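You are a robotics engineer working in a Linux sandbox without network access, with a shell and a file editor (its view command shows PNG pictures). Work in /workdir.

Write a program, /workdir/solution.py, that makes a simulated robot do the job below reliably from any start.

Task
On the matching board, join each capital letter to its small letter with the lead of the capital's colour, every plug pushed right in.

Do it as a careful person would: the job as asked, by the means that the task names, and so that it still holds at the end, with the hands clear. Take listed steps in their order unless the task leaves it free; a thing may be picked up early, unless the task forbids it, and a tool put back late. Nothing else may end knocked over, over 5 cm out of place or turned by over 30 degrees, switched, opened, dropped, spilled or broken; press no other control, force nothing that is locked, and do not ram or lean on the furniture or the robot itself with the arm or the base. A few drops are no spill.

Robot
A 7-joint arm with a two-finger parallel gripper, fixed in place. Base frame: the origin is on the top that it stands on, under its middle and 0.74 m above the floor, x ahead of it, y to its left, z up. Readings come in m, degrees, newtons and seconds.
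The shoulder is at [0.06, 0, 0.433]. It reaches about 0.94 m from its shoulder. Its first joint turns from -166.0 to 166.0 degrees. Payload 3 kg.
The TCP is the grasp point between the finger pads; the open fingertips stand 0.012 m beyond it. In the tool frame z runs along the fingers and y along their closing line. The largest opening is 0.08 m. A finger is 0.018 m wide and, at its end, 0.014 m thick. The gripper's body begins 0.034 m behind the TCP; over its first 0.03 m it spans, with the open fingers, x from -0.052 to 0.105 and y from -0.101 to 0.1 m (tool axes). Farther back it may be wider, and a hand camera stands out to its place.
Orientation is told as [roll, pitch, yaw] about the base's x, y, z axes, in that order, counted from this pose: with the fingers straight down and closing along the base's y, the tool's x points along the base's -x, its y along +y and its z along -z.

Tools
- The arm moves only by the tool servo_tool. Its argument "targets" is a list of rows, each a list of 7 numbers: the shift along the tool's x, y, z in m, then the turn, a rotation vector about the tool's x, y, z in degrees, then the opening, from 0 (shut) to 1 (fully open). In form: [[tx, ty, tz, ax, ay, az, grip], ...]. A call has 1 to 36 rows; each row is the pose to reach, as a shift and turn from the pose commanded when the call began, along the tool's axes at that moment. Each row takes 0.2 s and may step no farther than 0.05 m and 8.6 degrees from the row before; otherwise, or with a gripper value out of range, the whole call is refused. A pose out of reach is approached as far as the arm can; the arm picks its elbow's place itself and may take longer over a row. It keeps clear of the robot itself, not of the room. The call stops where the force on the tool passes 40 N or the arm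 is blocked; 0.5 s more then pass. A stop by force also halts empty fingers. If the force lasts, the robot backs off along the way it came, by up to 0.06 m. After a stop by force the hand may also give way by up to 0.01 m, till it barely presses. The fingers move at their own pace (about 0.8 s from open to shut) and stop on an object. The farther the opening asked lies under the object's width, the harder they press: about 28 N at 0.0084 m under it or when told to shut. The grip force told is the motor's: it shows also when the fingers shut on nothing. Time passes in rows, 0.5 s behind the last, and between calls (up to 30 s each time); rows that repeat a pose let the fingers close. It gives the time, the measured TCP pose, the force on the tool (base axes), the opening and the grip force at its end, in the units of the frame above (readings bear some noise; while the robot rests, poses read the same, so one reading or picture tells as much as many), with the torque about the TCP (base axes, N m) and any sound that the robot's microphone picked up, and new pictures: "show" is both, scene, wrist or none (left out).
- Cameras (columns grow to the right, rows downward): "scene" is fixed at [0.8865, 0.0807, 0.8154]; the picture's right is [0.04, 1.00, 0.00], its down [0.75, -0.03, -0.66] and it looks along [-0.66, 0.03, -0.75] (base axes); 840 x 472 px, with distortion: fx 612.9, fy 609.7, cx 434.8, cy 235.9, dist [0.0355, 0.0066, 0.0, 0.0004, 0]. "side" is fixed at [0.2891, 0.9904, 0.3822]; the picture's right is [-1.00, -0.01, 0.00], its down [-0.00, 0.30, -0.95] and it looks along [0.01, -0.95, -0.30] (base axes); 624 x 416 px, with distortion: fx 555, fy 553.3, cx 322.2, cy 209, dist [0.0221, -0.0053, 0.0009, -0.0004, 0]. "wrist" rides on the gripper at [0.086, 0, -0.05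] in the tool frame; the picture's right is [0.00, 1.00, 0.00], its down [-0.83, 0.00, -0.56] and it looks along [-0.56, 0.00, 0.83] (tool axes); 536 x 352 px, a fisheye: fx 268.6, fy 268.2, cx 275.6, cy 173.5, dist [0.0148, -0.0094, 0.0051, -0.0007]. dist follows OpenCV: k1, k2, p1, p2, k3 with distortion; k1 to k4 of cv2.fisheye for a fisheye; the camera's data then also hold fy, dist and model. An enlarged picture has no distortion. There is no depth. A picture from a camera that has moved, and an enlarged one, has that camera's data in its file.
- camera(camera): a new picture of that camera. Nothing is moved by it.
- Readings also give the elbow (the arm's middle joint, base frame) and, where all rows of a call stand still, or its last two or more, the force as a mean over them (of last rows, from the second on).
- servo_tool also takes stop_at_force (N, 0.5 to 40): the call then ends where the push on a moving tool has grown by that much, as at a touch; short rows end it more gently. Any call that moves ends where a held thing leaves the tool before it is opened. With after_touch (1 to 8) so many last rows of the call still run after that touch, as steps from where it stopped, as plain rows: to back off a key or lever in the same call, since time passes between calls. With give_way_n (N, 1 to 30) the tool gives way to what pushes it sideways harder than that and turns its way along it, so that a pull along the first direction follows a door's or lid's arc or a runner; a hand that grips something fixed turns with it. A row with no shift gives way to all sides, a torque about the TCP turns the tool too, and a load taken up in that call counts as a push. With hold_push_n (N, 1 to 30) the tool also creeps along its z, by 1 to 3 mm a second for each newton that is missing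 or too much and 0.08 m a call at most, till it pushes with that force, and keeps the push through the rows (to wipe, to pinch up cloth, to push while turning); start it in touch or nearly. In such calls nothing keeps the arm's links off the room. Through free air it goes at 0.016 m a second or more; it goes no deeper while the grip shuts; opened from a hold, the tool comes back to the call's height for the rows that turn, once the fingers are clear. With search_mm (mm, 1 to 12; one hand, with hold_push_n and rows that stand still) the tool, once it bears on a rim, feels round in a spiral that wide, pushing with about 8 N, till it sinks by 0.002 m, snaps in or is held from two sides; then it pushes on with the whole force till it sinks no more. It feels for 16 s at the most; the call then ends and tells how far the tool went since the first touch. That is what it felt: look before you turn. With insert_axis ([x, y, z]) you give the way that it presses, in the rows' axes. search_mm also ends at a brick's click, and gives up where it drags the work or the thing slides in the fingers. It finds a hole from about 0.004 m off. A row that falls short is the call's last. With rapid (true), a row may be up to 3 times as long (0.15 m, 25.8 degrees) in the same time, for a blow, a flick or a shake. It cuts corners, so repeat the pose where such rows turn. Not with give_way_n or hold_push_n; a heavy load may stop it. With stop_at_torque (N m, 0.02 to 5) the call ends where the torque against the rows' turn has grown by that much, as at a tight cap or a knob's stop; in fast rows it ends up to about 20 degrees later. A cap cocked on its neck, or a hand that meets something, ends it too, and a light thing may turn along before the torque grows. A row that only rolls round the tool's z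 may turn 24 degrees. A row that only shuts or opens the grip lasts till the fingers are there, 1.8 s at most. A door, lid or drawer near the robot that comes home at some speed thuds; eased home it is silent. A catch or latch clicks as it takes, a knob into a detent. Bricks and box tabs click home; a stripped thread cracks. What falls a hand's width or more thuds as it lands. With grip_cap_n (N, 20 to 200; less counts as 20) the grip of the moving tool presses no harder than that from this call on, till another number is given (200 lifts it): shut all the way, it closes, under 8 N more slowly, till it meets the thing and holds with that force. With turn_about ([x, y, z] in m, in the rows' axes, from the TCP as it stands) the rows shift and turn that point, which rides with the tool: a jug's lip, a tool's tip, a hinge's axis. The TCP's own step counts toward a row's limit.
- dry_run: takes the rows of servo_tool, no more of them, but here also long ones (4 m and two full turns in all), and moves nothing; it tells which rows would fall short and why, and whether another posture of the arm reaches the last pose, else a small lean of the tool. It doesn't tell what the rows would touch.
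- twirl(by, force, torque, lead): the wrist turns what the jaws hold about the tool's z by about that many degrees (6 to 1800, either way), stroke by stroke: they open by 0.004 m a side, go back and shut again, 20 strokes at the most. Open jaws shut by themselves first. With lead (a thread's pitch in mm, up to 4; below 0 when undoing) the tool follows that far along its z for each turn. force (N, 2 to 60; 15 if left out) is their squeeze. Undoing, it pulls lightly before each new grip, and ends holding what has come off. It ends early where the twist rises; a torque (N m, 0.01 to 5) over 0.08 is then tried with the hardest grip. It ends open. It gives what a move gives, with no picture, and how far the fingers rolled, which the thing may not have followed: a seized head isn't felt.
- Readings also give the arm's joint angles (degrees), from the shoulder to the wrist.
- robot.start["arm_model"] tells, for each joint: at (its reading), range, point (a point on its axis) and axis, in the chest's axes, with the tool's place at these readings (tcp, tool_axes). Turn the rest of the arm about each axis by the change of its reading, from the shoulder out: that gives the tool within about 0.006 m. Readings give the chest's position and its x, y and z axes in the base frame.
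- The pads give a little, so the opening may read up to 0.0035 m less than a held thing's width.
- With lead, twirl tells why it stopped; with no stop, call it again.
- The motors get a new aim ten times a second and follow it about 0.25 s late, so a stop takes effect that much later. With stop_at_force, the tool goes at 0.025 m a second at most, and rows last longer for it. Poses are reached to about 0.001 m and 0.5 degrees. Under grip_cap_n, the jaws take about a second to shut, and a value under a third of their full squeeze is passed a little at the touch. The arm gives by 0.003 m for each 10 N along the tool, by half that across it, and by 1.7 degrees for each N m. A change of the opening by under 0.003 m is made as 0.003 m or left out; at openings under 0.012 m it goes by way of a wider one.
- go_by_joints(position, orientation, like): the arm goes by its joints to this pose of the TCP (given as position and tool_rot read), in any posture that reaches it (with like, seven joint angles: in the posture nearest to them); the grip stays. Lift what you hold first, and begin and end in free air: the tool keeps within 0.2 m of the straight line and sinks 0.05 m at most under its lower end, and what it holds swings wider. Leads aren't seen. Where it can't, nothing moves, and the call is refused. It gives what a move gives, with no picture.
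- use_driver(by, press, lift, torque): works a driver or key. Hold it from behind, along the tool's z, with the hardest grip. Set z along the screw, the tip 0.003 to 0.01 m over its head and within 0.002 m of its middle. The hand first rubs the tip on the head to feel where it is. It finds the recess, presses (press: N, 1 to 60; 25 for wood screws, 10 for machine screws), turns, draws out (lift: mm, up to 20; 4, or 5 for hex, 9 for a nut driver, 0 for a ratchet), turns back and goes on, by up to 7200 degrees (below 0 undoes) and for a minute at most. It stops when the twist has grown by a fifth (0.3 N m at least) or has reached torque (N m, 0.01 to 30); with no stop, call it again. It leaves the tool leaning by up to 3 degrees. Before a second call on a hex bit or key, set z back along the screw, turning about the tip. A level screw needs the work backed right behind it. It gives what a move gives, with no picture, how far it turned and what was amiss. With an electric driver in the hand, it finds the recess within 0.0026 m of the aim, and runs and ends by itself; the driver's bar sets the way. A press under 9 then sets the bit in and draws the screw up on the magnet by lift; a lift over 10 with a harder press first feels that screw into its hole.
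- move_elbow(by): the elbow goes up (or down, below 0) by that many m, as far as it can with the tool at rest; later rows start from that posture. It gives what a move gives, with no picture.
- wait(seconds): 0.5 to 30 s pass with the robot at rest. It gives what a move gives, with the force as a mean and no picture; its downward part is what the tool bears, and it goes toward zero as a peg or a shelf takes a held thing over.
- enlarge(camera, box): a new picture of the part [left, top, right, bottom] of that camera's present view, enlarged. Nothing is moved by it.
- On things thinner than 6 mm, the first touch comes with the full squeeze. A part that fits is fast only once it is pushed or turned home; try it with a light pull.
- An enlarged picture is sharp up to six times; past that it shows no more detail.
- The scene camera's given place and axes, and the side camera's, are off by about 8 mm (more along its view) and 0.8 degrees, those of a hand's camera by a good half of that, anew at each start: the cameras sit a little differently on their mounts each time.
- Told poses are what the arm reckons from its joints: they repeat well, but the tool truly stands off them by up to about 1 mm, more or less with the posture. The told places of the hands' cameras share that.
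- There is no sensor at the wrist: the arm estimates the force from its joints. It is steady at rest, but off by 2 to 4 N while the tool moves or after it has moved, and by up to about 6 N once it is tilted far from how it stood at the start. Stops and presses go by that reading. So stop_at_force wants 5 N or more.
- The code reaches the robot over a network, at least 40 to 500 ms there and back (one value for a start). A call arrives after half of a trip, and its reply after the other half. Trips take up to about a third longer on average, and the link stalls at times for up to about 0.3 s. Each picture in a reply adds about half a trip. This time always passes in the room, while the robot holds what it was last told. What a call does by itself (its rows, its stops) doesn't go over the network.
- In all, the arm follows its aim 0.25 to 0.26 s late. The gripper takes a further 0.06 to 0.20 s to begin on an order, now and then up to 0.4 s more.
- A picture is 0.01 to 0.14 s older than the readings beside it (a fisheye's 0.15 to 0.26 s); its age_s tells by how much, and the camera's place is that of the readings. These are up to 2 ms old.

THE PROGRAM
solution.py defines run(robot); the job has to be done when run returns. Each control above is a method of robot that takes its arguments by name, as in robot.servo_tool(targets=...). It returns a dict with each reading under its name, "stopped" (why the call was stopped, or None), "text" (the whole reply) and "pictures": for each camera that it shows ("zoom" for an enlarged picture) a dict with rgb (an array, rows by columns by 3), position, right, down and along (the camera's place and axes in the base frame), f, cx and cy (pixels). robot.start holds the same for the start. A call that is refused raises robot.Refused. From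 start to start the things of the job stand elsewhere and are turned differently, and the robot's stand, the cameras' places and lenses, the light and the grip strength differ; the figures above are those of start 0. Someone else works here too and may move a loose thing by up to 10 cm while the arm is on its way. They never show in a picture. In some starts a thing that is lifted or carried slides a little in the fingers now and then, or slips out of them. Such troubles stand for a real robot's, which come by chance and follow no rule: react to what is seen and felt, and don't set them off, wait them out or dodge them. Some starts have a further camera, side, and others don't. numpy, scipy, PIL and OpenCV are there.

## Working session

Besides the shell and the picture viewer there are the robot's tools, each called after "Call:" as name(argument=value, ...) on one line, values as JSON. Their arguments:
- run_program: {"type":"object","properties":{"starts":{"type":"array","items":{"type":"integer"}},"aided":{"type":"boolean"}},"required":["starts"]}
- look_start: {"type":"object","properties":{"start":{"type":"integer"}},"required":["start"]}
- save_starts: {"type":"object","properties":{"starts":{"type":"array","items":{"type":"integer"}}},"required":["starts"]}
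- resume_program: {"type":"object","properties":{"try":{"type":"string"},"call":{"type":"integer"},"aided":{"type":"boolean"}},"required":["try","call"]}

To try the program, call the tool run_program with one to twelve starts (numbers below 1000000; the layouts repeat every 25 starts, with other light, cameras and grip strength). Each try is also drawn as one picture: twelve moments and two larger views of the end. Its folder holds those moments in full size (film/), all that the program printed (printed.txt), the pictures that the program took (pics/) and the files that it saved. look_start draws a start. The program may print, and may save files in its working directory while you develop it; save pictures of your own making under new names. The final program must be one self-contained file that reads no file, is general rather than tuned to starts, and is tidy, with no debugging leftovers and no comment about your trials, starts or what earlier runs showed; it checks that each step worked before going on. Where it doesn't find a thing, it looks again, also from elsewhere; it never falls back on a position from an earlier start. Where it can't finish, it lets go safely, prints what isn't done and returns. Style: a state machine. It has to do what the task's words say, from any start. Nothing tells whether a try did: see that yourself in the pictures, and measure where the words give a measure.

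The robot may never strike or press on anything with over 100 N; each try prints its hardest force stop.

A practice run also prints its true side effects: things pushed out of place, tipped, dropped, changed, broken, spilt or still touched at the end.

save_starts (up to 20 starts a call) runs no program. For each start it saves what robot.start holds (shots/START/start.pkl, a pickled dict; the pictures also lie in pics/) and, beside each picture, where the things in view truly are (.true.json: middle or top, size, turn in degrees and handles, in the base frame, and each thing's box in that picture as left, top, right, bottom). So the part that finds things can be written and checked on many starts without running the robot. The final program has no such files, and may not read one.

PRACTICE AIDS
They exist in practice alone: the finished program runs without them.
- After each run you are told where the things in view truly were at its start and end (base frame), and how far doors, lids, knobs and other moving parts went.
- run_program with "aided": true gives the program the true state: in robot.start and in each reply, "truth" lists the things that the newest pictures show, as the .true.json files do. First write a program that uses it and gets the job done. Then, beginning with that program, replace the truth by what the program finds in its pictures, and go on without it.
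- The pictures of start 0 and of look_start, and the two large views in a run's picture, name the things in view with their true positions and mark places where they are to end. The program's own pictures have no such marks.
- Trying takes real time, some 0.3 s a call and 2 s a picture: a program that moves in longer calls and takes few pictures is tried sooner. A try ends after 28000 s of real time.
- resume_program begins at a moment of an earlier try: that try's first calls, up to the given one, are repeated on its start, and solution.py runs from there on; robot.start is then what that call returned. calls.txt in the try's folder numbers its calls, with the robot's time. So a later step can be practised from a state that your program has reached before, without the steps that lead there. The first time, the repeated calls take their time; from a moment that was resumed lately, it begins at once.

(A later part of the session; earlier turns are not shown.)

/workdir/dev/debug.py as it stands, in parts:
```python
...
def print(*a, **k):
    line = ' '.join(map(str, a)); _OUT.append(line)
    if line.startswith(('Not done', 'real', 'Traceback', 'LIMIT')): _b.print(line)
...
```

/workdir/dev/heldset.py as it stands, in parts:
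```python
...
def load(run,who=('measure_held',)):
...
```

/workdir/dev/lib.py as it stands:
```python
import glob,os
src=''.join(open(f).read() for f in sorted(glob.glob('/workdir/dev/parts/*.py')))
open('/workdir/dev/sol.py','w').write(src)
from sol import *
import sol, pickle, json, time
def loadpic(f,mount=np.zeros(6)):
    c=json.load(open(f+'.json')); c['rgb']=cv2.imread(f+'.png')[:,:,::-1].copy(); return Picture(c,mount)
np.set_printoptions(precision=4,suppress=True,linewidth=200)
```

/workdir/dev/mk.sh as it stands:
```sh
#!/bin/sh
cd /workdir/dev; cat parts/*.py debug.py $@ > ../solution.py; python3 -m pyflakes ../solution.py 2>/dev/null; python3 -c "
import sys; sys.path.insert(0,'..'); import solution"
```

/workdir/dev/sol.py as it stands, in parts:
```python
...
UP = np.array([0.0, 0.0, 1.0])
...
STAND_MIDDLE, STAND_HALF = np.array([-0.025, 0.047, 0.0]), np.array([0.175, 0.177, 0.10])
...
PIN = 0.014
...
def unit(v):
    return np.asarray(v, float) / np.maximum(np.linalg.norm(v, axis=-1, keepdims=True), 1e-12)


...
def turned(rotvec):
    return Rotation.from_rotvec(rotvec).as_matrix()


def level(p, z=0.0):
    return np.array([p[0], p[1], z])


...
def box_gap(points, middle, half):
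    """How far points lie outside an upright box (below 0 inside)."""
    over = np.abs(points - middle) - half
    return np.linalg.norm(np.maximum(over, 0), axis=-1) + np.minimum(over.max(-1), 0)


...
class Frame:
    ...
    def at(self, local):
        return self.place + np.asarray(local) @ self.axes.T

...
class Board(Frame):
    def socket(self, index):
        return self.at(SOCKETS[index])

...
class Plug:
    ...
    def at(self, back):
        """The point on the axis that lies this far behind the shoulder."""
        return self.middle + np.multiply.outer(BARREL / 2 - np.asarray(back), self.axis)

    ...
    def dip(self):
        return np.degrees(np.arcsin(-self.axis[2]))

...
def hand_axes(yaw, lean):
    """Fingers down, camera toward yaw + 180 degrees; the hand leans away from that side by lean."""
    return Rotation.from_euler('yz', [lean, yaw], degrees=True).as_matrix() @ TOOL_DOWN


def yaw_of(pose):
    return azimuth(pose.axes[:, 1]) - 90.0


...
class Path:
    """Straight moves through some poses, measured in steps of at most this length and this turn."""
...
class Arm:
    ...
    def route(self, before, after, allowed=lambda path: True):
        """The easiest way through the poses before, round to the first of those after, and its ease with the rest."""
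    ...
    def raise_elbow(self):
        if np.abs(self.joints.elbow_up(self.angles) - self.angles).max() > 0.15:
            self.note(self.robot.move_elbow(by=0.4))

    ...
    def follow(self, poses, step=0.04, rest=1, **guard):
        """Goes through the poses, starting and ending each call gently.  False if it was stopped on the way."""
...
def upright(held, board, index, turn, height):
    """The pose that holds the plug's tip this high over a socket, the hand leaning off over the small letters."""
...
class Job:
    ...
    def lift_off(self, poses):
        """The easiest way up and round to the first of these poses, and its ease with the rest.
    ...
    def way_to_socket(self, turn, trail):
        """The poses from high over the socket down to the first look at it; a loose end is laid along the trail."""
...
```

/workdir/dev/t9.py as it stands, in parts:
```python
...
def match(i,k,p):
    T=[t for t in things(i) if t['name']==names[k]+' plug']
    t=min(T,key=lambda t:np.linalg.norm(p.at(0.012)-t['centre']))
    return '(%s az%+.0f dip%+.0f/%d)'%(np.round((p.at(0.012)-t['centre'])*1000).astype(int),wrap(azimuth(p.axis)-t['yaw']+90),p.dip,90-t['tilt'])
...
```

```bash
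cd /workdir/dev; cat t30.py resume.py y2.py; python3 t30.py 024_start52 024_start53 024_start54 024_start66 024_start67 024_start68 024_start74 | cut -c1-200
```

```text
import pickle,sys,numpy as np
for run in sys.argv[1:]:
    L=pickle.load(open('/workdir/runs/%s/log.pkl'%run,'rb'))
    print('==',run); last=None; lastn=0
    for e in L:
        T=e.get('truth')
        if not T: continue
        for t in T:
            if 'board' in t['name']:
                p=np.array(t.get('centre',t.get('top'))); a=t.get('yaw') or 0
                if last is None or np.linalg.norm(p-last[0])>0.0025 or abs(a-last[1])>1:
                    print('  #%d..%d'%(lastn,e['n']),e.get('state'),e.get('lead'),e.get('socket'),p,a); last=(p,a)
                lastn=e['n']


# ---- development only: go on from a logged state.  Needs FROM = (run, call)
def _unplain(o):
    if isinstance(o, tuple) and len(o) == 3 and isinstance(o[0], str) and o[0] == 'obj':
        x = object.__new__(globals()[o[1]]); x.__dict__.update(_unplain(o[2])); return x
    if isinstance(o, Counter): return o
    if isinstance(o, dict): return {k: _unplain(v) for k, v in o.items()}
    if isinstance(o, list): return [_unplain(v) for v in o]
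    return o
def _uncl(d):
    if not d: return None
    c = object.__new__(Clutter); low, step, shape = d['grid']
    c.grid = Grid(low, low + (np.array(shape) - 0.5) * step, step)
    c.leads = [np.unpackbits(m)[:shape[0] * shape[1]].reshape(shape).astype(bool) for m in d['leads']]; c.plugs = _unplain(d['plugs'])
    return c
def run(robot):
    global RESUME
    name, call = FROM[:2]
    log = _pk.load(open('/workdir/runs/%s/log.pkl' % name, 'rb'))
    first = next((e['start'] for e in log if e['who'] == 'start'), None) or _pk.load(open('/workdir/shots/%s/start.pkl' % name.split('start')[1], 'rb'))
    e = [e for e in log if e['who'] == 'state' and e['n'] == call and (len(FROM) < 3 or e['state'] == FROM[2])][-1]
    now = {k: v for k, v in robot.start.items() if k != 'pictures'}
    if 'joint angles' not in now: now = {k: v for k, v in robot.wait(seconds=0.5).items() if k != 'pictures'}; call += 1
    robot.start.update(first); robot.start.update({k: v for k, v in now.items() if not k.startswith('chest')})
    spy = _Spy(robot); spy.n = call; spy.clock = now['clock']; spy.truth = now.get('truth')
    job = Job(spy)
    job.__dict__.update(_unplain(_pk.loads(e['job'])))
    job.arm.mount, job.arm.bias, job.arm.opening = e['arm']; job.arm.note(robot.start)
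    job.clutter, job.nearby = _uncl(e['clutter']), _uncl(e['nearby'])
    if job.nearby: job.plugs = [p for p in job.nearby.plugs if p.lead == job.lead]
    RESUME = lambda j: (globals().get('PREP') or (lambda j: None))(j) or getattr(j, e['state'])
    job.run()
FROM = ('022_start25', 205)
LIMIT = 520
def PREP(j):
    j.home = {2, 3}; j.room.seated.pop(0, None); j.presses = 3; j.rest = j.arm.pose.place
    j.grasp = Grasp(j.arm.pose, 0.02, 0, Plug(0, np.array([0.35, -0.15, 0.006]), heading(0)), False)
    return j.release
== 024_start52
  #0..4 study None None [0.295 0.149 0.021] 85.0
  #119..134 overlook 0 0 [0.292 0.146 0.021] 83.0
  #210..227 overlook 0 0 [0.291 0.132 0.021] 84.0
  #247..252 align 0 0 [0.3   0.097 0.02 ] 85.0
== 024_start53
  #0..6 study None None [0.247 0.219 0.021] 78.0
  #138..155 take 0 0 [0.275 0.2   0.02 ] 92.0
  #411..419 overlook 1 7 [0.304 0.188 0.02 ] 104.0
== 024_start54
  #0..5 study None None [0.294 0.223 0.02 ] 90.0
== 024_start66
  #0..5 study None None [0.237 0.25  0.021] 105.0
== 024_start67
  #0..5 study None None [0.282 0.207 0.021] 114.0
  #136..150 take 0 0 [0.312 0.173 0.022] 129.0
  #210..217 align 1 1 [0.3   0.158 0.02 ] 124.0
== 024_start68
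  #0..4 study None None [0.303 0.27  0.021] 64.0
  #203..221 take 0 0 [0.336 0.234 0.02 ] 83.0
== 024_start74
  #0..5 study None None [0.266 0.219 0.02 ] 105.0
  #492..496 pull_out 0 0 [0.269 0.217 0.026] 106.0
  #496..499 release 0 0 [0.269 0.216 0.02 ] 106.0
  #499..503 pull_out 0 0 [0.269 0.217 0.027] 106.0
  #503..506 release 0 0 [0.269 0.216 0.02 ] 106.0
  #529..533 pull_out 0 0 [0.269 0.217 0.028] 106.0
  #533..536 release 0 0 [0.269 0.216 0.02 ] 106.0
  #536..540 pull_out 0 0 [0.269 0.217 0.027] 106.0
  #540..543 release 0 0 [0.269 0.216 0.02 ] 106.0
```

```bash
cd /workdir; python3 - <<'E'
import json,cv2,numpy as np,glob
ims=[]
for s in (2,3,4,10,16,17,18,20,24):
    f=glob.glob('shots/%d/pics/*scene.png'%s)[0]
    T=json.load(open(f.replace('.png','.true.json')))
    T=T if isinstance(T,list) else T.get('things',T)
    b=[t for t in T if t['name']=='matching board'][0]
    bx=b.get('box') or b.get('picture_box')
    im=cv2.imread(f); cx,cy=int((bx[0]+bx[2])/2),int((bx[1]+bx[3])/2)
    im=cv2.copyMakeBorder(im,200,200,300,300,0)[cy+200-90:cy+200+90,cx+300-210:cx+300+110]
    im=cv2.resize(im,None,fx=1.4,fy=1.4); cv2.putText(im,str(s),(5,20),0,0.7,(0,0,255),2); ims.append(im)
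    print(s,b['centre'],[t['centre'] for t in T if t['name']=='pink plug'])
cv2.imwrite('v/a.jpg',np.vstack([np.hstack(ims[k:k+3]) for k in (0,3,6)]))
E
```

```text
2 [0.295, 0.149, 0.021] [[0.273, -0.09, 0.01], [0.258, -0.081, 0.006]]
3 [0.247, 0.219, 0.021] [[0.219, -0.088, 0.006], [0.181, -0.101, 0.006]]Traceback (most recent call last):
  File "<stdin>", line 7, in <module>
IndexError: list index out of range
```

```bash
cd /workdir; ls shots/4/pics shots/10/pics; python3 - <<'E'
import json,cv2,numpy as np,glob
ims=[]
for s in (2,3,4,10,16,17,18,20,24):
    f=glob.glob('shots/%d/pics/*scene.png'%s)[0]
    T=json.load(open(f.replace('.png','.true.json')))
    T=T if isinstance(T,list) else T.get('things',T)
    b=[t for t in T if t['name']=='matching board']
    if not b: print(s,[t['name'] for t in T]); ims.append(ims[-1]*0); continue
    b=b[0]
    bx=b.get('box') or b.get('picture_box')
    im=cv2.imread(f); cx,cy=int((bx[0]+bx[2])/2),int((bx[1]+bx[3])/2)
    im=cv2.copyMakeBorder(im,200,200,300,300,0)[cy+200-90:cy+200+90,cx+300-230:cx+300+110]
    im=cv2.resize(im,None,fx=1.4,fy=1.4); cv2.putText(im,str(s),(5,20),0,0.7,(0,0,255),2); ims.append(im)
    print(s,b['centre'],b.get('yaw'),[t['centre'] for t in T if t['name']=='pink plug'],[ (t['centre'],t.get('size')) for t in T if t['name']=='pink lead'])
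cv2.imwrite('v/a.jpg',np.vstack([np.hstack(ims[k:k+3]) for k in (0,3,6)]))
E
```

```text
shots/10/pics:
000_scene.json
000_scene.png
000_scene.true.json
000_side.json
000_side.png
000_side.true.json
000_wrist.json
000_wrist.png
000_wrist.true.json

shots/4/pics:
000_scene.json
000_scene.png
000_scene.true.json
000_side.json
000_side.png
000_side.true.json
000_wrist.json
000_wrist.png
000_wrist.true.json
2 [0.295, 0.149, 0.021] 85.0 [[0.273, -0.09, 0.01], [0.258, -0.081, 0.006]] [([0.297, 0.024, 0.004], None)]
3 [0.247, 0.219, 0.021] 78.0 [[0.219, -0.088, 0.006], [0.181, -0.101, 0.006]] [([0.172, 0.017, 0.003], None)]
4 ['pink lead', 'pink plug', 'pink plug', 'yellow lead', 'yellow plug', 'yellow plug', 'green lead', 'green plug', 'green plug', 'blue lead', 'blue plug', 'blue plug']
10 [0.292, -0.212, 0.021] 86.0 [[0.211, -0.457, 0.006], [0.172, -0.448, 0.006]] [([0.219, -0.341, 0.003], None)]
16 [0.237, 0.25, 0.021] 105.0 [[0.222, -0.066, 0.006], [0.183, -0.058, 0.006]] [([0.226, 0.05, 0.004], None)]
17 [0.282, 0.207, 0.021] 114.0 [[0.228, -0.066, 0.006], [0.189, -0.057, 0.006]] [([0.234, 0.05, 0.004], None)]
18 [0.303, 0.27, 0.021] 64.0 [[0.306, -0.017, 0.006], [0.254, -0.027, 0.006]] [([0.255, 0.09, 0.005], None)]
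20 ['pink lead', 'pink plug', 'pink plug', 'yellow lead', 'yellow plug', 'yellow plug', 'green lead', 'green plug', 'green plug', 'blue lead', 'blue plug', 'blue plug']
24 ['pink lead', 'pink plug', 'pink plug', 'yellow lead', 'yellow plug', 'yellow plug', 'green lead', 'green plug', 'green plug', 'blue lead', 'blue plug', 'blue plug']
```

View /workdir/v/a.jpg

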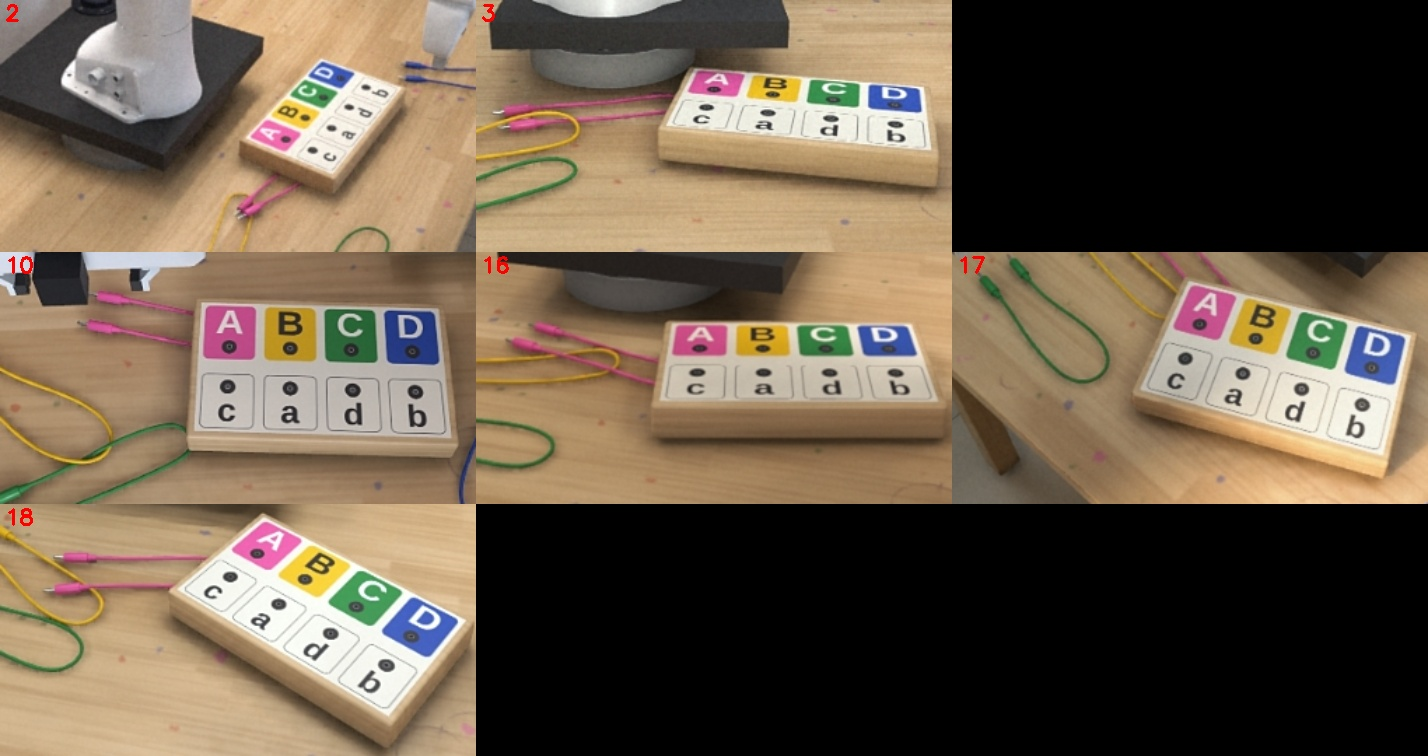

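```bash
cd /workdir/dev; cat > t34.py <<'E'
import re,sys,glob,numpy as np
rows=[]
for run in sys.argv[1:]:
  for f in sorted(glob.glob('/workdir/runs/%s*/trace.txt'%run)):
    trail={}; cur=None; seen=set()
    for l in open(f):
        m=re.match(r'#\d+ t\d+ seek (\w+)>(\w)',l)
        if m: cur=m.groups()
        m=re.search(r'trail az(\S+) c(\S+)',l)
        if m: trail[cur[0]]=m.groups()
        m=re.search(r'grasp cost (\S+) yaw (\S+) lean (\S+) open \S+ -> \(\w \[(.*?)\] az(\S+) dip(\S+)\) \[(.*)\]',l)
        if m and cur[1].islower() and cur not in seen:
            seen.add(cur); p=np.array(m.group(4).split(),float); b=np.degrees(np.arctan2(p[1],p[0]-0.06))
            rows.append((f.split('/')[3][-2:],cur[0][:2],trail.get(cur[0]),p[:2],round(np.hypot(p[0]-.06,p[1]),2),int(m.group(5)),int((int(m.group(5))-b+180)%360-180),m.group(1),m.group(3),re.sub(' +',' ',m.group(7))))
for r in sorted(rows,key=lambda r:r[6]): print(*r)
E
python3 t34.py 024
```

```text
67 ye ('-92', '0.2') [ 0.302 -0.05 ] 0.25 -163 -151 4.5 0 -12 28 2 166 5 -14 -33
56 pi ('173', '0.0') [ 0.103 -0.323] 0.33 165 -112 3.9 35 -78 29 3 146 -56 38 -5
74 ye ('-76', '1.6') [ 0.33 -0.03] 0.27 -66 -59 1.2 50  15 30 0 158 -118 53 9
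69 ye ('-142', '0.0') [ 0.035 -0.375] 0.38 -147 -53 0.2 50  -56 34 -19 147 -107 40 3
69 pi ('-175', '0.0') [-0.014 -0.296] 0.31 -158 -53 0.1 50  -78 30 -4 156 -109 50 8
74 pi ('-85', '0.0') [ 0.29  -0.092] 0.25 -67 -45 0.6 50  11 30 -9 159 -118 49 13
62 pi ('-72', '0.2') [ 0.272 -0.054] 0.22 -58 -43 4.2 -30  -27 26 7 156 34 27 -176
55 ye ('-80', '1.9') [ 0.315 -0.11 ] 0.28 -63 -39 0.2 50  -8 30 4 160 -126 57 8
55 pi ('-68', '0.2') [ 0.349 -0.081] 0.3 -52 -36 0.4 50  2 30 1 161 -131 57 10
69 gr ('-136', '1.3') [ 0.047 -0.333] 0.33 -128 -35 6.9 -30  -95 29 4 143 -18 38 -180
53 pi ('-73', '0.1') [ 0.317 -0.117] 0.28 -51 -26 0.9 50  4 30 -7 160 -127 52 13
54 pi ('-72', '0.0') [ 0.36 -0.14] 0.33 -52 -26 0.9 50  18 33 -21 156 -127 44 16
56 ye ('-142', '0.0') [ 0.063 -0.42 ] 0.42 -107 -17 1.4 50  -82 33 4 145 -126 50 -4
56 gr ('-124', '1.4') [ 0.205 -0.417] 0.44 -88 -17 3.9 -15  -84 34 10 134 -4 27 -162
66 pi ('-57', '0.1') [ 0.387 -0.036] 0.33 -18 -11 1.7 50  6 30 3 159 -134 57 7
66 ye ('138', '3.1') [0.074 0.365] 0.37 92 4 5.0 -15  64 30 18 145 -39 25 -165
62 gr ('123', '0.3') [0.161 0.446] 0.46 97 19 1.3 50  42 38 22 137 119 35 -1
55 gr ('127', '0.8') [0.066 0.444] 0.44 113 23 1.1 50  54 37 22 140 131 37 -7
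55 bl ('151', '0.0') [-0.011  0.43 ] 0.44 125 25 0.9 50  92 33 -3 143 129 49 5
69 bl ('77', '0.4') [0.301 0.158] 0.29 59 25 0.9 50 -11 32 19 159 128 46 -19
54 ye ('135', '2.1') [0.11 0.35] 0.35 109 27 5.4 -30  51 36 28 138 -36 46 -165
53 ye ('128', '2.6') [0.096 0.376] 0.38 113 28 4.2 -30  89 32 -1 136 -18 41 -188
56 bl ('80', '0.0') [0.315 0.112] 0.28 56 32 0.7 50 -15 31 15 158 120 46 -15
66 gr ('150', '0.6') [-0.02   0.414] 0.42 133 32 4.6 -15  89 33 10 137 -33 27 -184
54 bl ('138', '0.0') [0.104 0.515] 0.52 119 33 0.6 50  63 40 13 128 113 37 11
53 bl ('141', '0.0') [0.08  0.497] 0.5 124 36 0.4 50  59 39 19 132 127 34 2
62 bl ('129', '0.0') [0.17  0.514] 0.53 115 37 0.4 50  65 38 6 129 126 39 11
74 gr ('146', '0.4') [0.035 0.383] 0.38 132 38 0.6 50  66 32 11 147 113 44 -2
74 bl ('146', '0.0') [0.02  0.453] 0.45 134 38 0.3 50  60 38 22 138 126 36 -3
53 gr ('147', '0.0') [0.014 0.373] 0.38 140 42 0.8 50  69 33 10 147 107 45 -1
62 ye ('120', '0.6') [0.141 0.381] 0.39 130 52 0.0 50  36 36 24 145 109 36 -4
54 gr ('141', '0.0') [0.054 0.428] 0.43 148 57 0.0 50  63 35 13 140 101 41 6
```

```bash
cd /workdir; ls runs/024_start55/film runs/024_start56/film | head -40; tail -5 runs/024_start55/printed.txt; grep -B6 -A3 "pop" runs/024_start56/trace.txt | cut -c1-200; python3 - <<'E'
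import cv2,numpy as np
a=[cv2.imread('/workdir/runs/024_start%d/film.png'%s)[600:] for s in (55,74,56)]
cv2.imwrite('/workdir/v/a.jpg',np.vstack(a))
E
```

```text
runs/024_start55/film:
00_0s.png
01_39s.png
02_81s.png
03_126s.png
04_183s.png
05_265s.png
06_330s.png
07_461s.png
08_633s.png
09_789s.png
10_921s.png
11_1032s.png

runs/024_start56/film:
00_0s.png
01_39s.png
02_76s.png
03_124s.png
04_179s.png
05_251s.png
06_348s.png
07_482s.png
08_668s.png
09_785s.png
10_923s.png
11_1029s.png
real 1445 t1032 home [0, 1, 2, 3, 4, 5, 6, 7] seek1:2 seek7:2
     near (y [ 0.062 -0.42   0.005] az-107 dip0) +1
#220 t477 approach 
     grasp cost 1.4 yaw 49 lean 50 open 0.032 -> (y [ 0.063 -0.42   0.008] az-107 dip2) [ -82   33    4  145 -126   50   -4]
#229 t499 take 
     held True a49.5 grip[-4.6 -0.5  8.1] tilt 90.5 true 89 gap 0.0109
#238 t513 carry 
     #240 heard pop [0.3605, -0.1679, 0.2705] F [-0.1, 0.1, -0.2]
     turn 0 [ -47   19   29  148  -25   58 -177]
#242 t527 align 
     held True a50.7 grip[-4.5 -0.6  8. ] tilt 1.4 true 1 gap 0.0109
```

View /workdir/v/a.jpg

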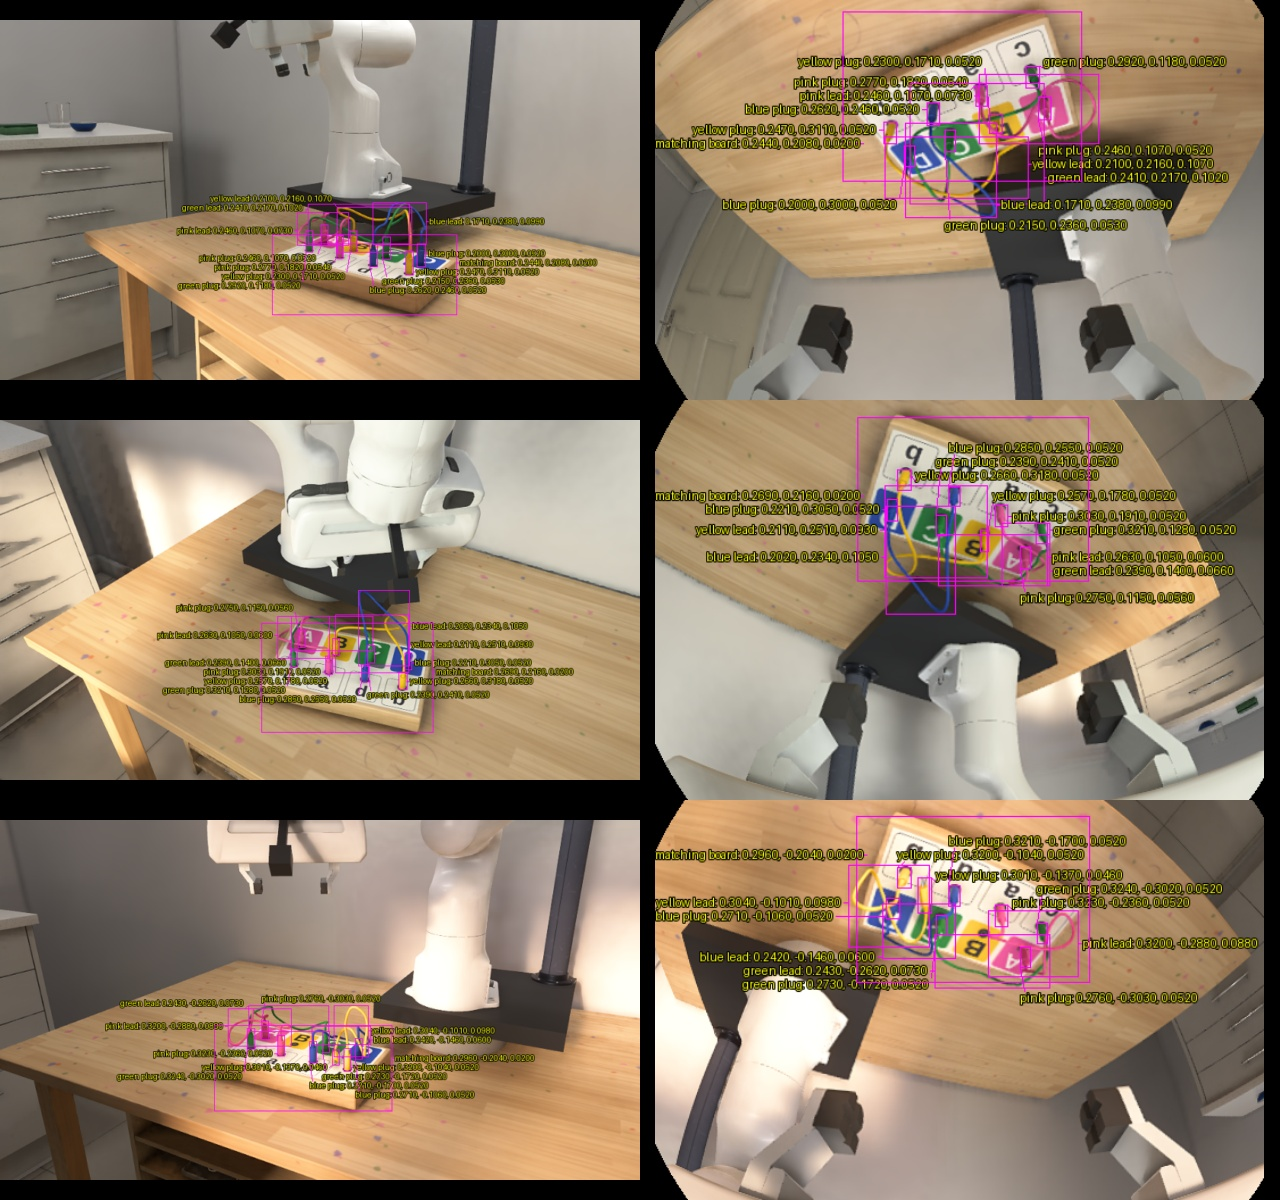

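```bash
cd /workdir/dev; cat > t35.py <<'E'
from lib import *
for s in range(25):
    b=None
    for f in glob.glob('/workdir/shots/%d/pics/*.true.json'%s):
        T=json.load(open(f)); T=T if isinstance(T,list) else T.get('things',T)
        b=b or next((t for t in T if t['name']=='matching board'),None)
    if not b: print(s,'-'); continue
    B=Board(level(b['centre'],0.04),turned(np.radians(b['yaw'])*UP)); B.place=B.at([0,-0.002,0])
    mids=[(B.socket(a)+B.socket(c))/2 for a,c in ((0,5),(1,7),(2,4),(3,6))]
    print(s,b['centre'][:2],b['yaw'],np.round([box_gap(m[:2],STAND_MIDDLE[:2],STAND_HALF[:2]) for m in mids],3))
E
python3 t35.py; python3 - <<'E'
import cv2,numpy as np,glob
a=[cv2.imread('/workdir/runs/024_start%d/film.png'%s)[600:] for s in (54,69,62)]
cv2.imwrite('/workdir/v/a.jpg',np.vstack(a))
E
```

```text
0 [0.332, 0.162] 98.0 [0.193 0.179 0.189 0.175]
1 [0.288, 0.193] 89.0 [0.139 0.141 0.139 0.145]
2 [0.295, 0.149] 85.0 [0.141 0.15  0.144 0.153]
3 [0.247, 0.219] 78.0 [0.085 0.109 0.092 0.127]
4 -
5 [0.243, 0.209] 104.0 [0.111 0.089 0.103 0.093]
6 [0.296, -0.204] 92.0 [0.205 0.152 0.184 0.146]
7 [0.246, 0.241] 81.0 [0.088 0.114 0.093 0.136]
8 [0.287, -0.155] 101.0 [0.176 0.133 0.156 0.126]
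9 [0.284, -0.25] 80.0 [0.223 0.167 0.201 0.157]
10 [0.292, -0.212] 86.0 [0.203 0.154 0.183 0.149]
11 [0.23, 0.221] 75.0 [0.065 0.095 0.073 0.116]
12 -
13 [0.285, 0.221] 118.0 [0.168 0.124 0.152 0.12 ]
14 -
15 [0.27, 0.217] 90.0 [0.122 0.125 0.122 0.136]
16 [0.237, 0.25] 105.0 [0.106 0.099 0.097 0.115]
17 [0.282, 0.207] 114.0 [0.161 0.121 0.147 0.116]
18 [0.303, 0.27] 64.0 [0.126 0.185 0.141 0.211]
19 [0.267, -0.16] 86.0 [0.149 0.121 0.133 0.124]
20 -
21 [0.283, -0.158] 77.0 [0.152 0.142 0.141 0.15 ]
22 -
23 -
24 -
```

View /workdir/v/a.jpg

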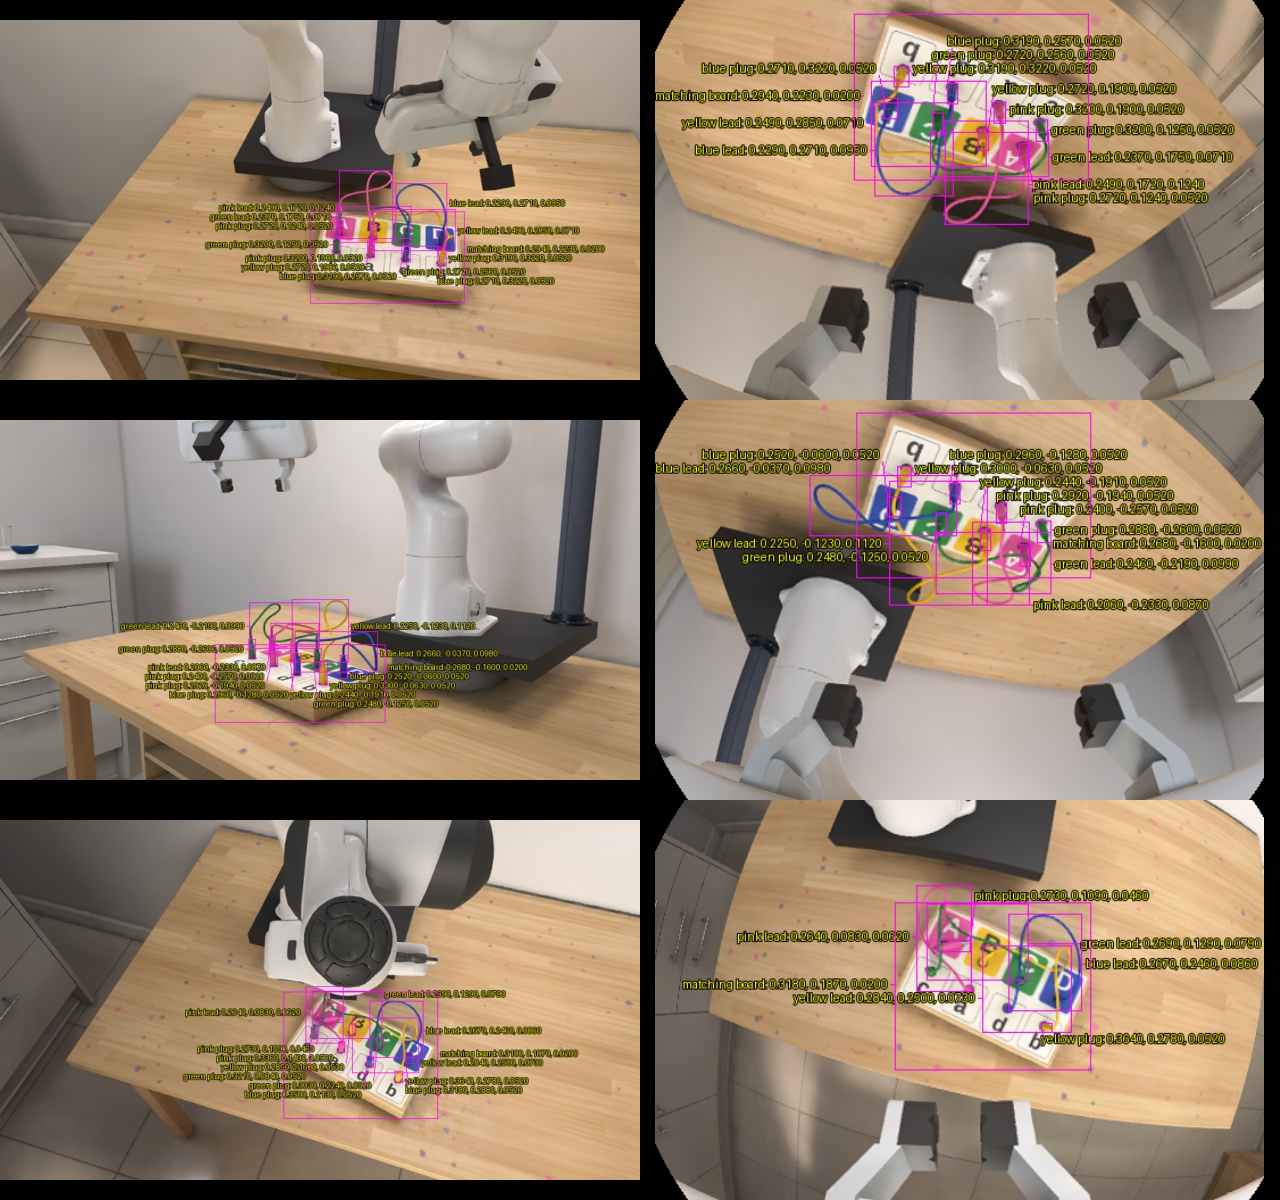

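```bash
cd /workdir/dev; cat pics.py | head -30; python3 pics.py 3 420 024_start56:213-243:overlook,look_closely,align
```

```text
# pics.py cols height run:from-to[:who,who] ...
from heldset import *
import sys
cols,h=int(sys.argv[1]),int(sys.argv[2]); ims=[]; cache={}
for a in sys.argv[3:]:
    run,rng,*who=a.split(':'); lo,hi=map(int,(rng.split('-')*2)[:2])
    L=cache.get(run) or cache.setdefault(run,pickle.load(open('/workdir/runs/%s/log.pkl'%run,'rb')))
    fs=sorted(glob.glob('/workdir/runs/%s/pics/*_zoom.png'%run),key=lambda f:int(os.path.basename(f).split('_')[0]))
    P=[e for e in L if 'pic' in e]
    for e,f in zip(P,fs[-len(P):]):
        if lo<=e['n']<=hi and (not who or e['who'] in who[0].split(',')):
            im=cv2.imread(f); im=cv2.resize(im,(h,h),interpolation=cv2.INTER_AREA)
            cv2.putText(im,'%s #%d %s'%(run.split('start')[1],e['n'],e['who']),(3,13),0,0.45,(0,0,255),1); ims.append(im)
while len(ims)%cols: ims.append(ims[0]*0)
cv2.imwrite('/workdir/v/a.jpg',np.vstack([np.hstack(ims[k:k+cols]) for k in range(0,len(ims),cols)]),[1,88])
```

View /workdir/v/a.jpg

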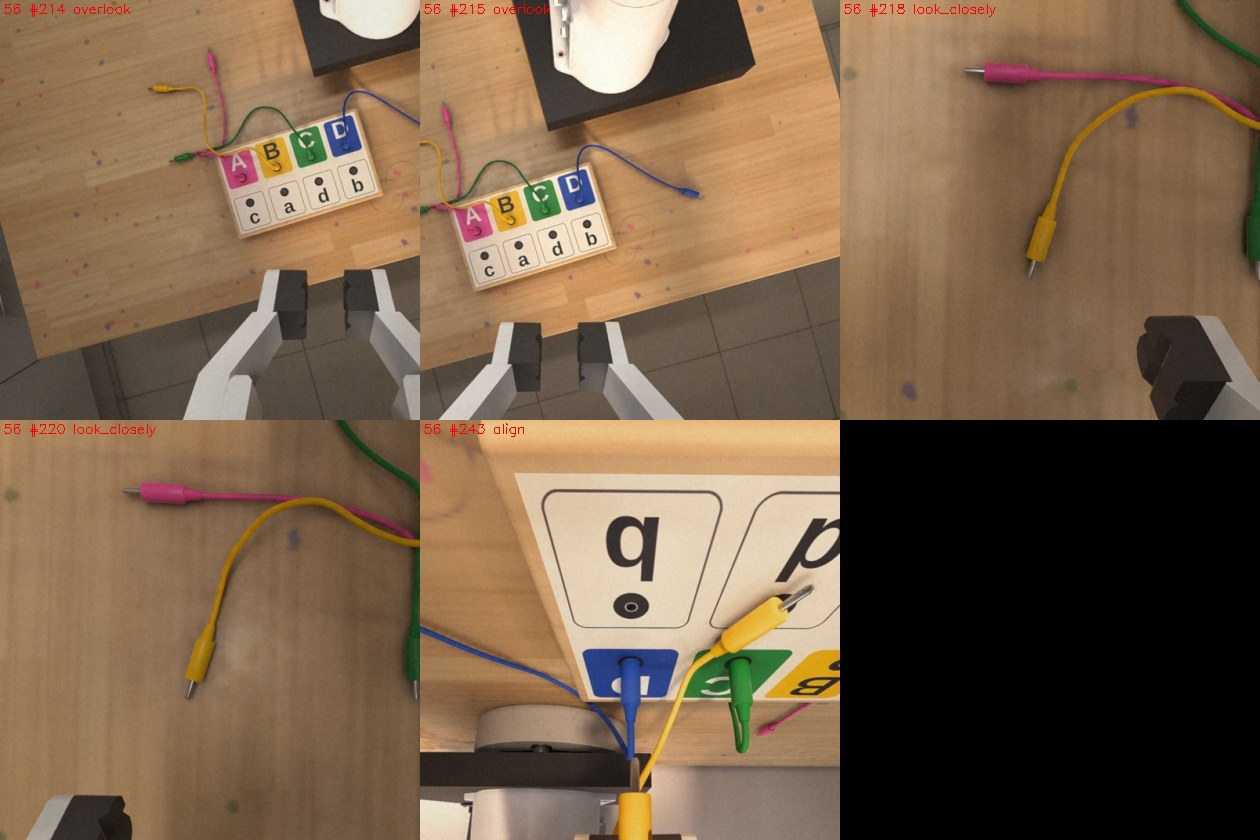

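```bash
cd /workdir/dev; cat > y3.py <<'E'
FROM = ('024_start56', 238)
LIMIT = 1
def PREP(j):
    def carry():
        arm = j.arm
        down = j.way_to_socket(0, None)
        path, ease = j.lift_off([*down, upright(j.held, j.board, j.socket, 0, -PIN)])
        arm.raise_elbow()
        P = Path([arm.pose, *path], 0.025, 7.5)
        for k, pose in enumerate(P.at(np.linspace(0, P.steps, 13)[1:])):
            arm.sounds.clear(); arm.follow([pose], 0.025, rest=0)
            _b.print(k, arm.pose.place, '%.0f' % yaw_of(arm.pose), '%.3f' % np.linalg.norm(arm.pose.place - j.anchor - 0.04 * UP), arm.sounds, arm.reply['wrist_force'])
            cv2.imwrite('c%02d.jpg' % k, arm.robot.camera(camera='scene')['pictures']['scene']['rgb'][:, :, ::-1])
    return carry
E
./mk.sh resume.py y3.py
```

```text
(no output)
```

Call:
resume_program(try="024_start56", call=238, aided=true)

```text
start 56: the program ran to its end; ended at 539 s after 24 calls; force stops 0; side effects: lead yellow a is still touched; lead yellow is still touched; picture: runs/025_start56/film.png
truly, at the start (base frame, m): pink lead middle [0.126, -0.359, 0.004]; pink plug middle [0.213, -0.436, 0.006], turned 37.0 degrees; pink plug middle [0.18, -0.461, 0.007], turned 34.0 degrees; yellow lead middle [0.435, -0.378, 0.008]; yellow plug middle [0.462, -0.492, 0.006], turned 5.0 degrees; yellow plug middle [0.419, -0.492, 0.006], turned -1.0 degrees; green lead middle [0.431, -0.474, 0.004]; green plug middle [0.403, -0.587, 0.006], turned -24.0 degrees; green plug middle [0.367, -0.571, 0.006], turned -24.0 degrees; blue lead middle [0.326, 0.011, 0.004]; blue plug middle [0.21, 0.001, 0.006], turned -97.0 degrees; blue plug middle [0.215, 0.042, 0.007], turned -99.0 degrees; matching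 board middle [0.296, -0.204, 0.02], turned 92.0 degrees
truly, at the end (base frame, m): pink lead middle [0.189, -0.332, 0.032]; pink plug middle [0.034, -0.311, 0.006], turned 87.0 degrees; pink plug middle [0.275, -0.303, 0.052], turned 127.0 degrees; yellow lead middle [0.344, -0.177, 0.266]; yellow plug middle [0.353, -0.168, 0.254], turned 49.0 degrees; yellow plug middle [0.326, -0.186, 0.095], turned -84.0 degrees; green lead middle [0.199, -0.252, 0.03]; green plug middle [0.273, -0.171, 0.052], turned 172.0 degrees; green plug middle [0.204, -0.419, 0.006], turned 1.0 degrees; blue lead middle [0.228, -0.029, 0.032]; blue plug middle [0.316, 0.114, 0.006], turned 145.0 degrees; blue plug middle [0.271, -0.105, 0.052], turned 133.0 degrees; matching board middle [0.295, -0.204, 0.02], turned 91.0 degrees
0 [ 0.0747 -0.4026  0.0916] 49 0.261 set() [0.1, -0.3, 0.5]
1 [ 0.0973 -0.3841  0.1383] 49 0.239 set() [0.0, 0.9, -0.3]
2 [ 0.1179 -0.3665  0.1847] 49 0.230 set() [-0.1, -0.5, -1.2]
3 [ 0.145  -0.345   0.2048] 60 0.211 set() [-0.9, -1.6, -2.6]
4 [ 0.1716 -0.3231  0.2132] 74 0.190 set() [-0.1, 0.0, -0.8]
5 [ 0.1989 -0.3011  0.2223] -270 0.174 set() [-0.5, 0.2, -2.0]
6 [ 0.2262 -0.2785  0.2289] -255 0.162 set() [0.4, -0.4, -1.7]
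7 [ 0.253  -0.2565  0.237 ] -239 0.160 set() [0.3, -0.6, -6.0]
8 [ 0.2805 -0.2339  0.2458] -224 0.166 set() [0.5, -1.6, -7.4]
9 [ 0.3086 -0.2129  0.2567] -209 0.181 {'pop'} [0.2, -1.5, 1.1]
10 [ 0.3341 -0.1909  0.2604] -194 0.195 set() [-0.4, 0.6, -0.5]
11 [ 0.3622 -0.1669  0.2695] -178 0.219 set() [0.7, -0.4, 0.4]
LIMIT
real 99 t538 home [0, 1, 2, 3]
```

```bash
cd /workdir; python3 - <<'E'
import cv2,numpy as np
a=[cv2.imread('runs/025_start56/c%02d.jpg'%k) for k in (2,4,6,7,8,9)]
print(a[0].shape)
h,w=a[0].shape[:2]
a=[cv2.resize(i[:int(h*.85),int(w*.1):int(w*.7)],(480,380)) for i in a]
cv2.imwrite('v/a.jpg',np.vstack([np.hstack(a[:3]),np.hstack(a[3:])]))
E
```

```text
(472, 840, 3)
```

View /workdir/v/a.jpg

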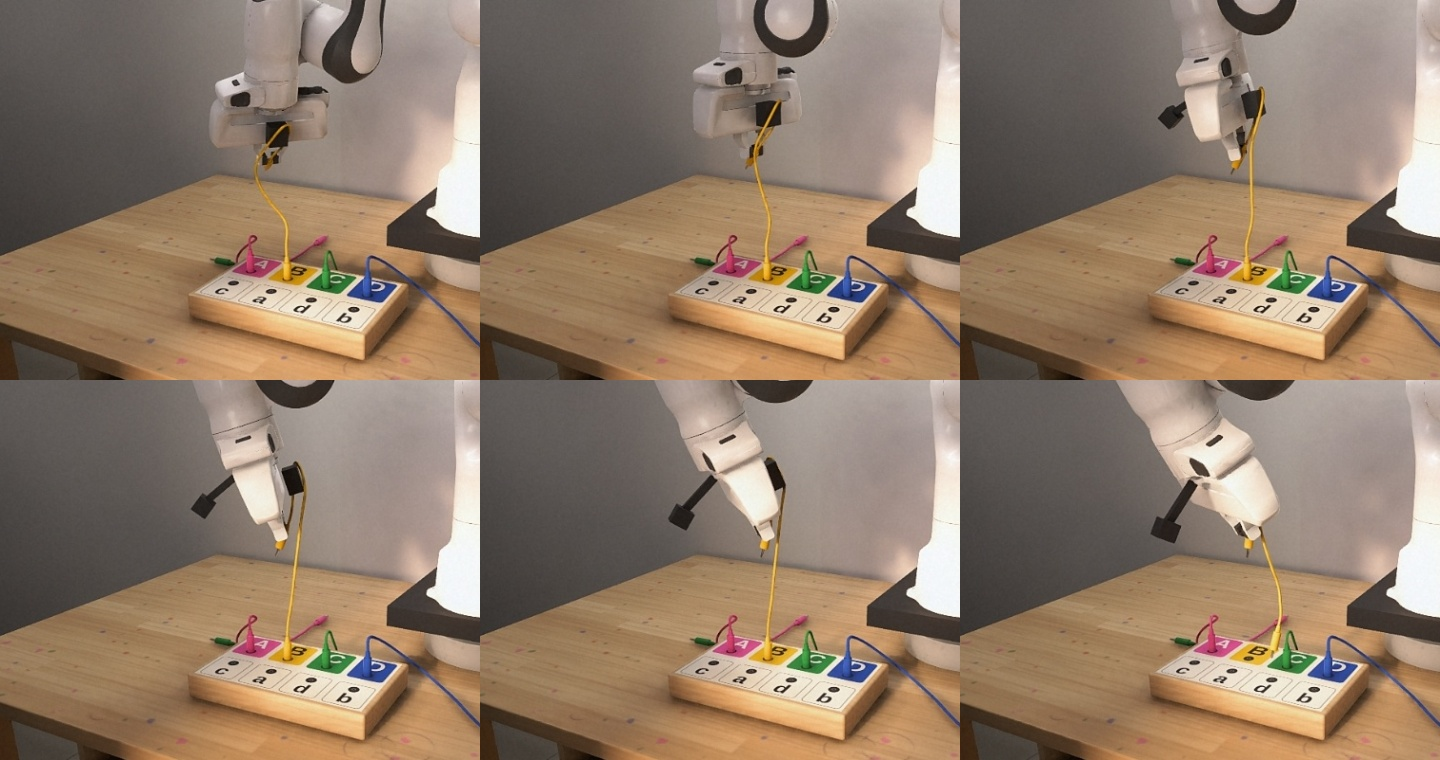

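```bash
cd /workdir/dev; cat > y3.py <<'E'
FROM = ('024_start56', 238)
LIMIT = 1
def PREP(j):
    def carry():
        arm = j.arm; n = 0
        def shot():
            nonlocal n
            _b.print(n, arm.pose.place, '%.0f' % yaw_of(arm.pose), '%.3f' % np.linalg.norm(arm.pose.place - j.anchor - 0.04 * UP), arm.sounds, arm.reply['wrist_force'], np.degrees(arm.angles).round())
            cv2.imwrite('c%02d.jpg' % n, arm.robot.camera(camera='scene')['pictures']['scene']['rgb'][:, :, ::-1]); n += 1
        shot()
        p = arm.pose; toward = unit(level(j.anchor - p.place))
        for z, lean, d in ((0.1, 60, 0.0), (0.19, 80, 0.02)):
            arm.follow([Frame(level(p.place + d * toward, z), hand_axes(yaw_of(p), lean))], 0.025); shot()
        down = j.way_to_socket(0, None)
        path, ease = arm.route([arm.pose], down)
        P = Path([arm.pose, *path], 0.025, 7.5)
        for k, pose in enumerate(P.at(np.linspace(0, P.steps, 4)[1:])):
            arm.follow([pose], 0.025, rest=0); shot()
    return carry
E
./mk.sh resume.py y3.py
```

```text
(no output)
```

Call:
resume_program(try="024_start56", call=238, aided=true)

```text
start 56: the program ran to its end; ended at 531 s after 11 calls; force stops 0; side effects: lead yellow a is still touched; lead yellow is still touched; picture: runs/026_start56/film.png
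truly, at the start (base frame, m): pink lead middle [0.126, -0.359, 0.004]; pink plug middle [0.213, -0.436, 0.006], turned 37.0 degrees; pink plug middle [0.18, -0.461, 0.007], turned 34.0 degrees; yellow lead middle [0.435, -0.378, 0.008]; yellow plug middle [0.462, -0.492, 0.006], turned 5.0 degrees; yellow plug middle [0.419, -0.492, 0.006], turned -1.0 degrees; green lead middle [0.431, -0.474, 0.004]; green plug middle [0.403, -0.587, 0.006], turned -24.0 degrees; green plug middle [0.367, -0.571, 0.006], turned -24.0 degrees; blue lead middle [0.326, 0.011, 0.004]; blue plug middle [0.21, 0.001, 0.006], turned -97.0 degrees; blue plug middle [0.215, 0.042, 0.007], turned -99.0 degrees; matching board middle [0.296, -0.204, 0.02], turned 92.0 degrees
truly, at the end (base frame, m): pink lead middle [0.173, -0.323, 0.032]; pink plug middle [0.025, -0.309, 0.006], turned 92.0 degrees; pink plug middle [0.243, -0.288, 0.053], turned 119.0 degrees; yellow lead middle [0.343, -0.171, 0.274]; yellow plug middle [0.353, -0.168, 0.255], turned 49.0 degrees; yellow plug middle [0.324, -0.176, 0.106], turned -81.0 degrees; green lead middle [0.181, -0.242, 0.031]; green plug middle [0.26, -0.157, 0.053], turned 164.0 degrees; green plug middle [0.197, -0.412, 0.006], turned 18.0 degrees; blue lead middle [0.221, -0.02, 0.032]; blue plug middle [0.315, 0.113, 0.006], turned 140.0 degrees; blue plug middle [0.268, -0.092, 0.053], turned 125.0 degrees; matching board middle [0.277, -0.193, 0.021], turned 83.0 degrees
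0 [ 0.0645 -0.4108  0.0407] 49 0.277 set() [-0.1, 0.3, -0.2] [ -82.   39.    4.  142. -128.   53.   -1.]
1 [ 0.0648 -0.4102  0.1008] 49 0.274 set() [0.1, 1.3, 0.2] [ -77.   31.    3.  149. -123.   61.   -2.]
2 [ 0.0797 -0.3983  0.1894] 49 0.277 set() [0.8, 0.1, 0.9] [ -68.   23.    7.  156. -111.   82.   -2.]
3 [ 0.1274 -0.3596  0.2032] 72 0.229 set() [0.5, 0.4, -1.8] [ -82.    0.   -4.  164.  -51.    9. -108.]
4 [ 0.258  -0.2535  0.2399] -227 0.162 set() [-0.5, -0.3, -4.0] [ -47.  -15.   -6.  170.   -4.   24. -182.]
5 [ 0.3624 -0.1676  0.2704] -178 0.220 {'pop'} [-0.2, 0.2, 0.0] [ -31.    4.   10.  139.  -15.   76. -194.]
LIMIT
real 59 t530 home [0, 1, 2, 3]
```

```bash
cd /workdir; python3 - <<'E'
import cv2,numpy as np
a=[cv2.imread('runs/026_start56/c%02d.jpg'%k) for k in range(6)]
h,w=a[0].shape[:2]
a=[cv2.resize(i[:int(h*.85),int(w*.1):int(w*.7)],(420,330)) for i in a]
cv2.imwrite('v/a.jpg',np.vstack([np.hstack(a[:3]),np.hstack(a[3:])]))
E
```

```text
(no output)
```

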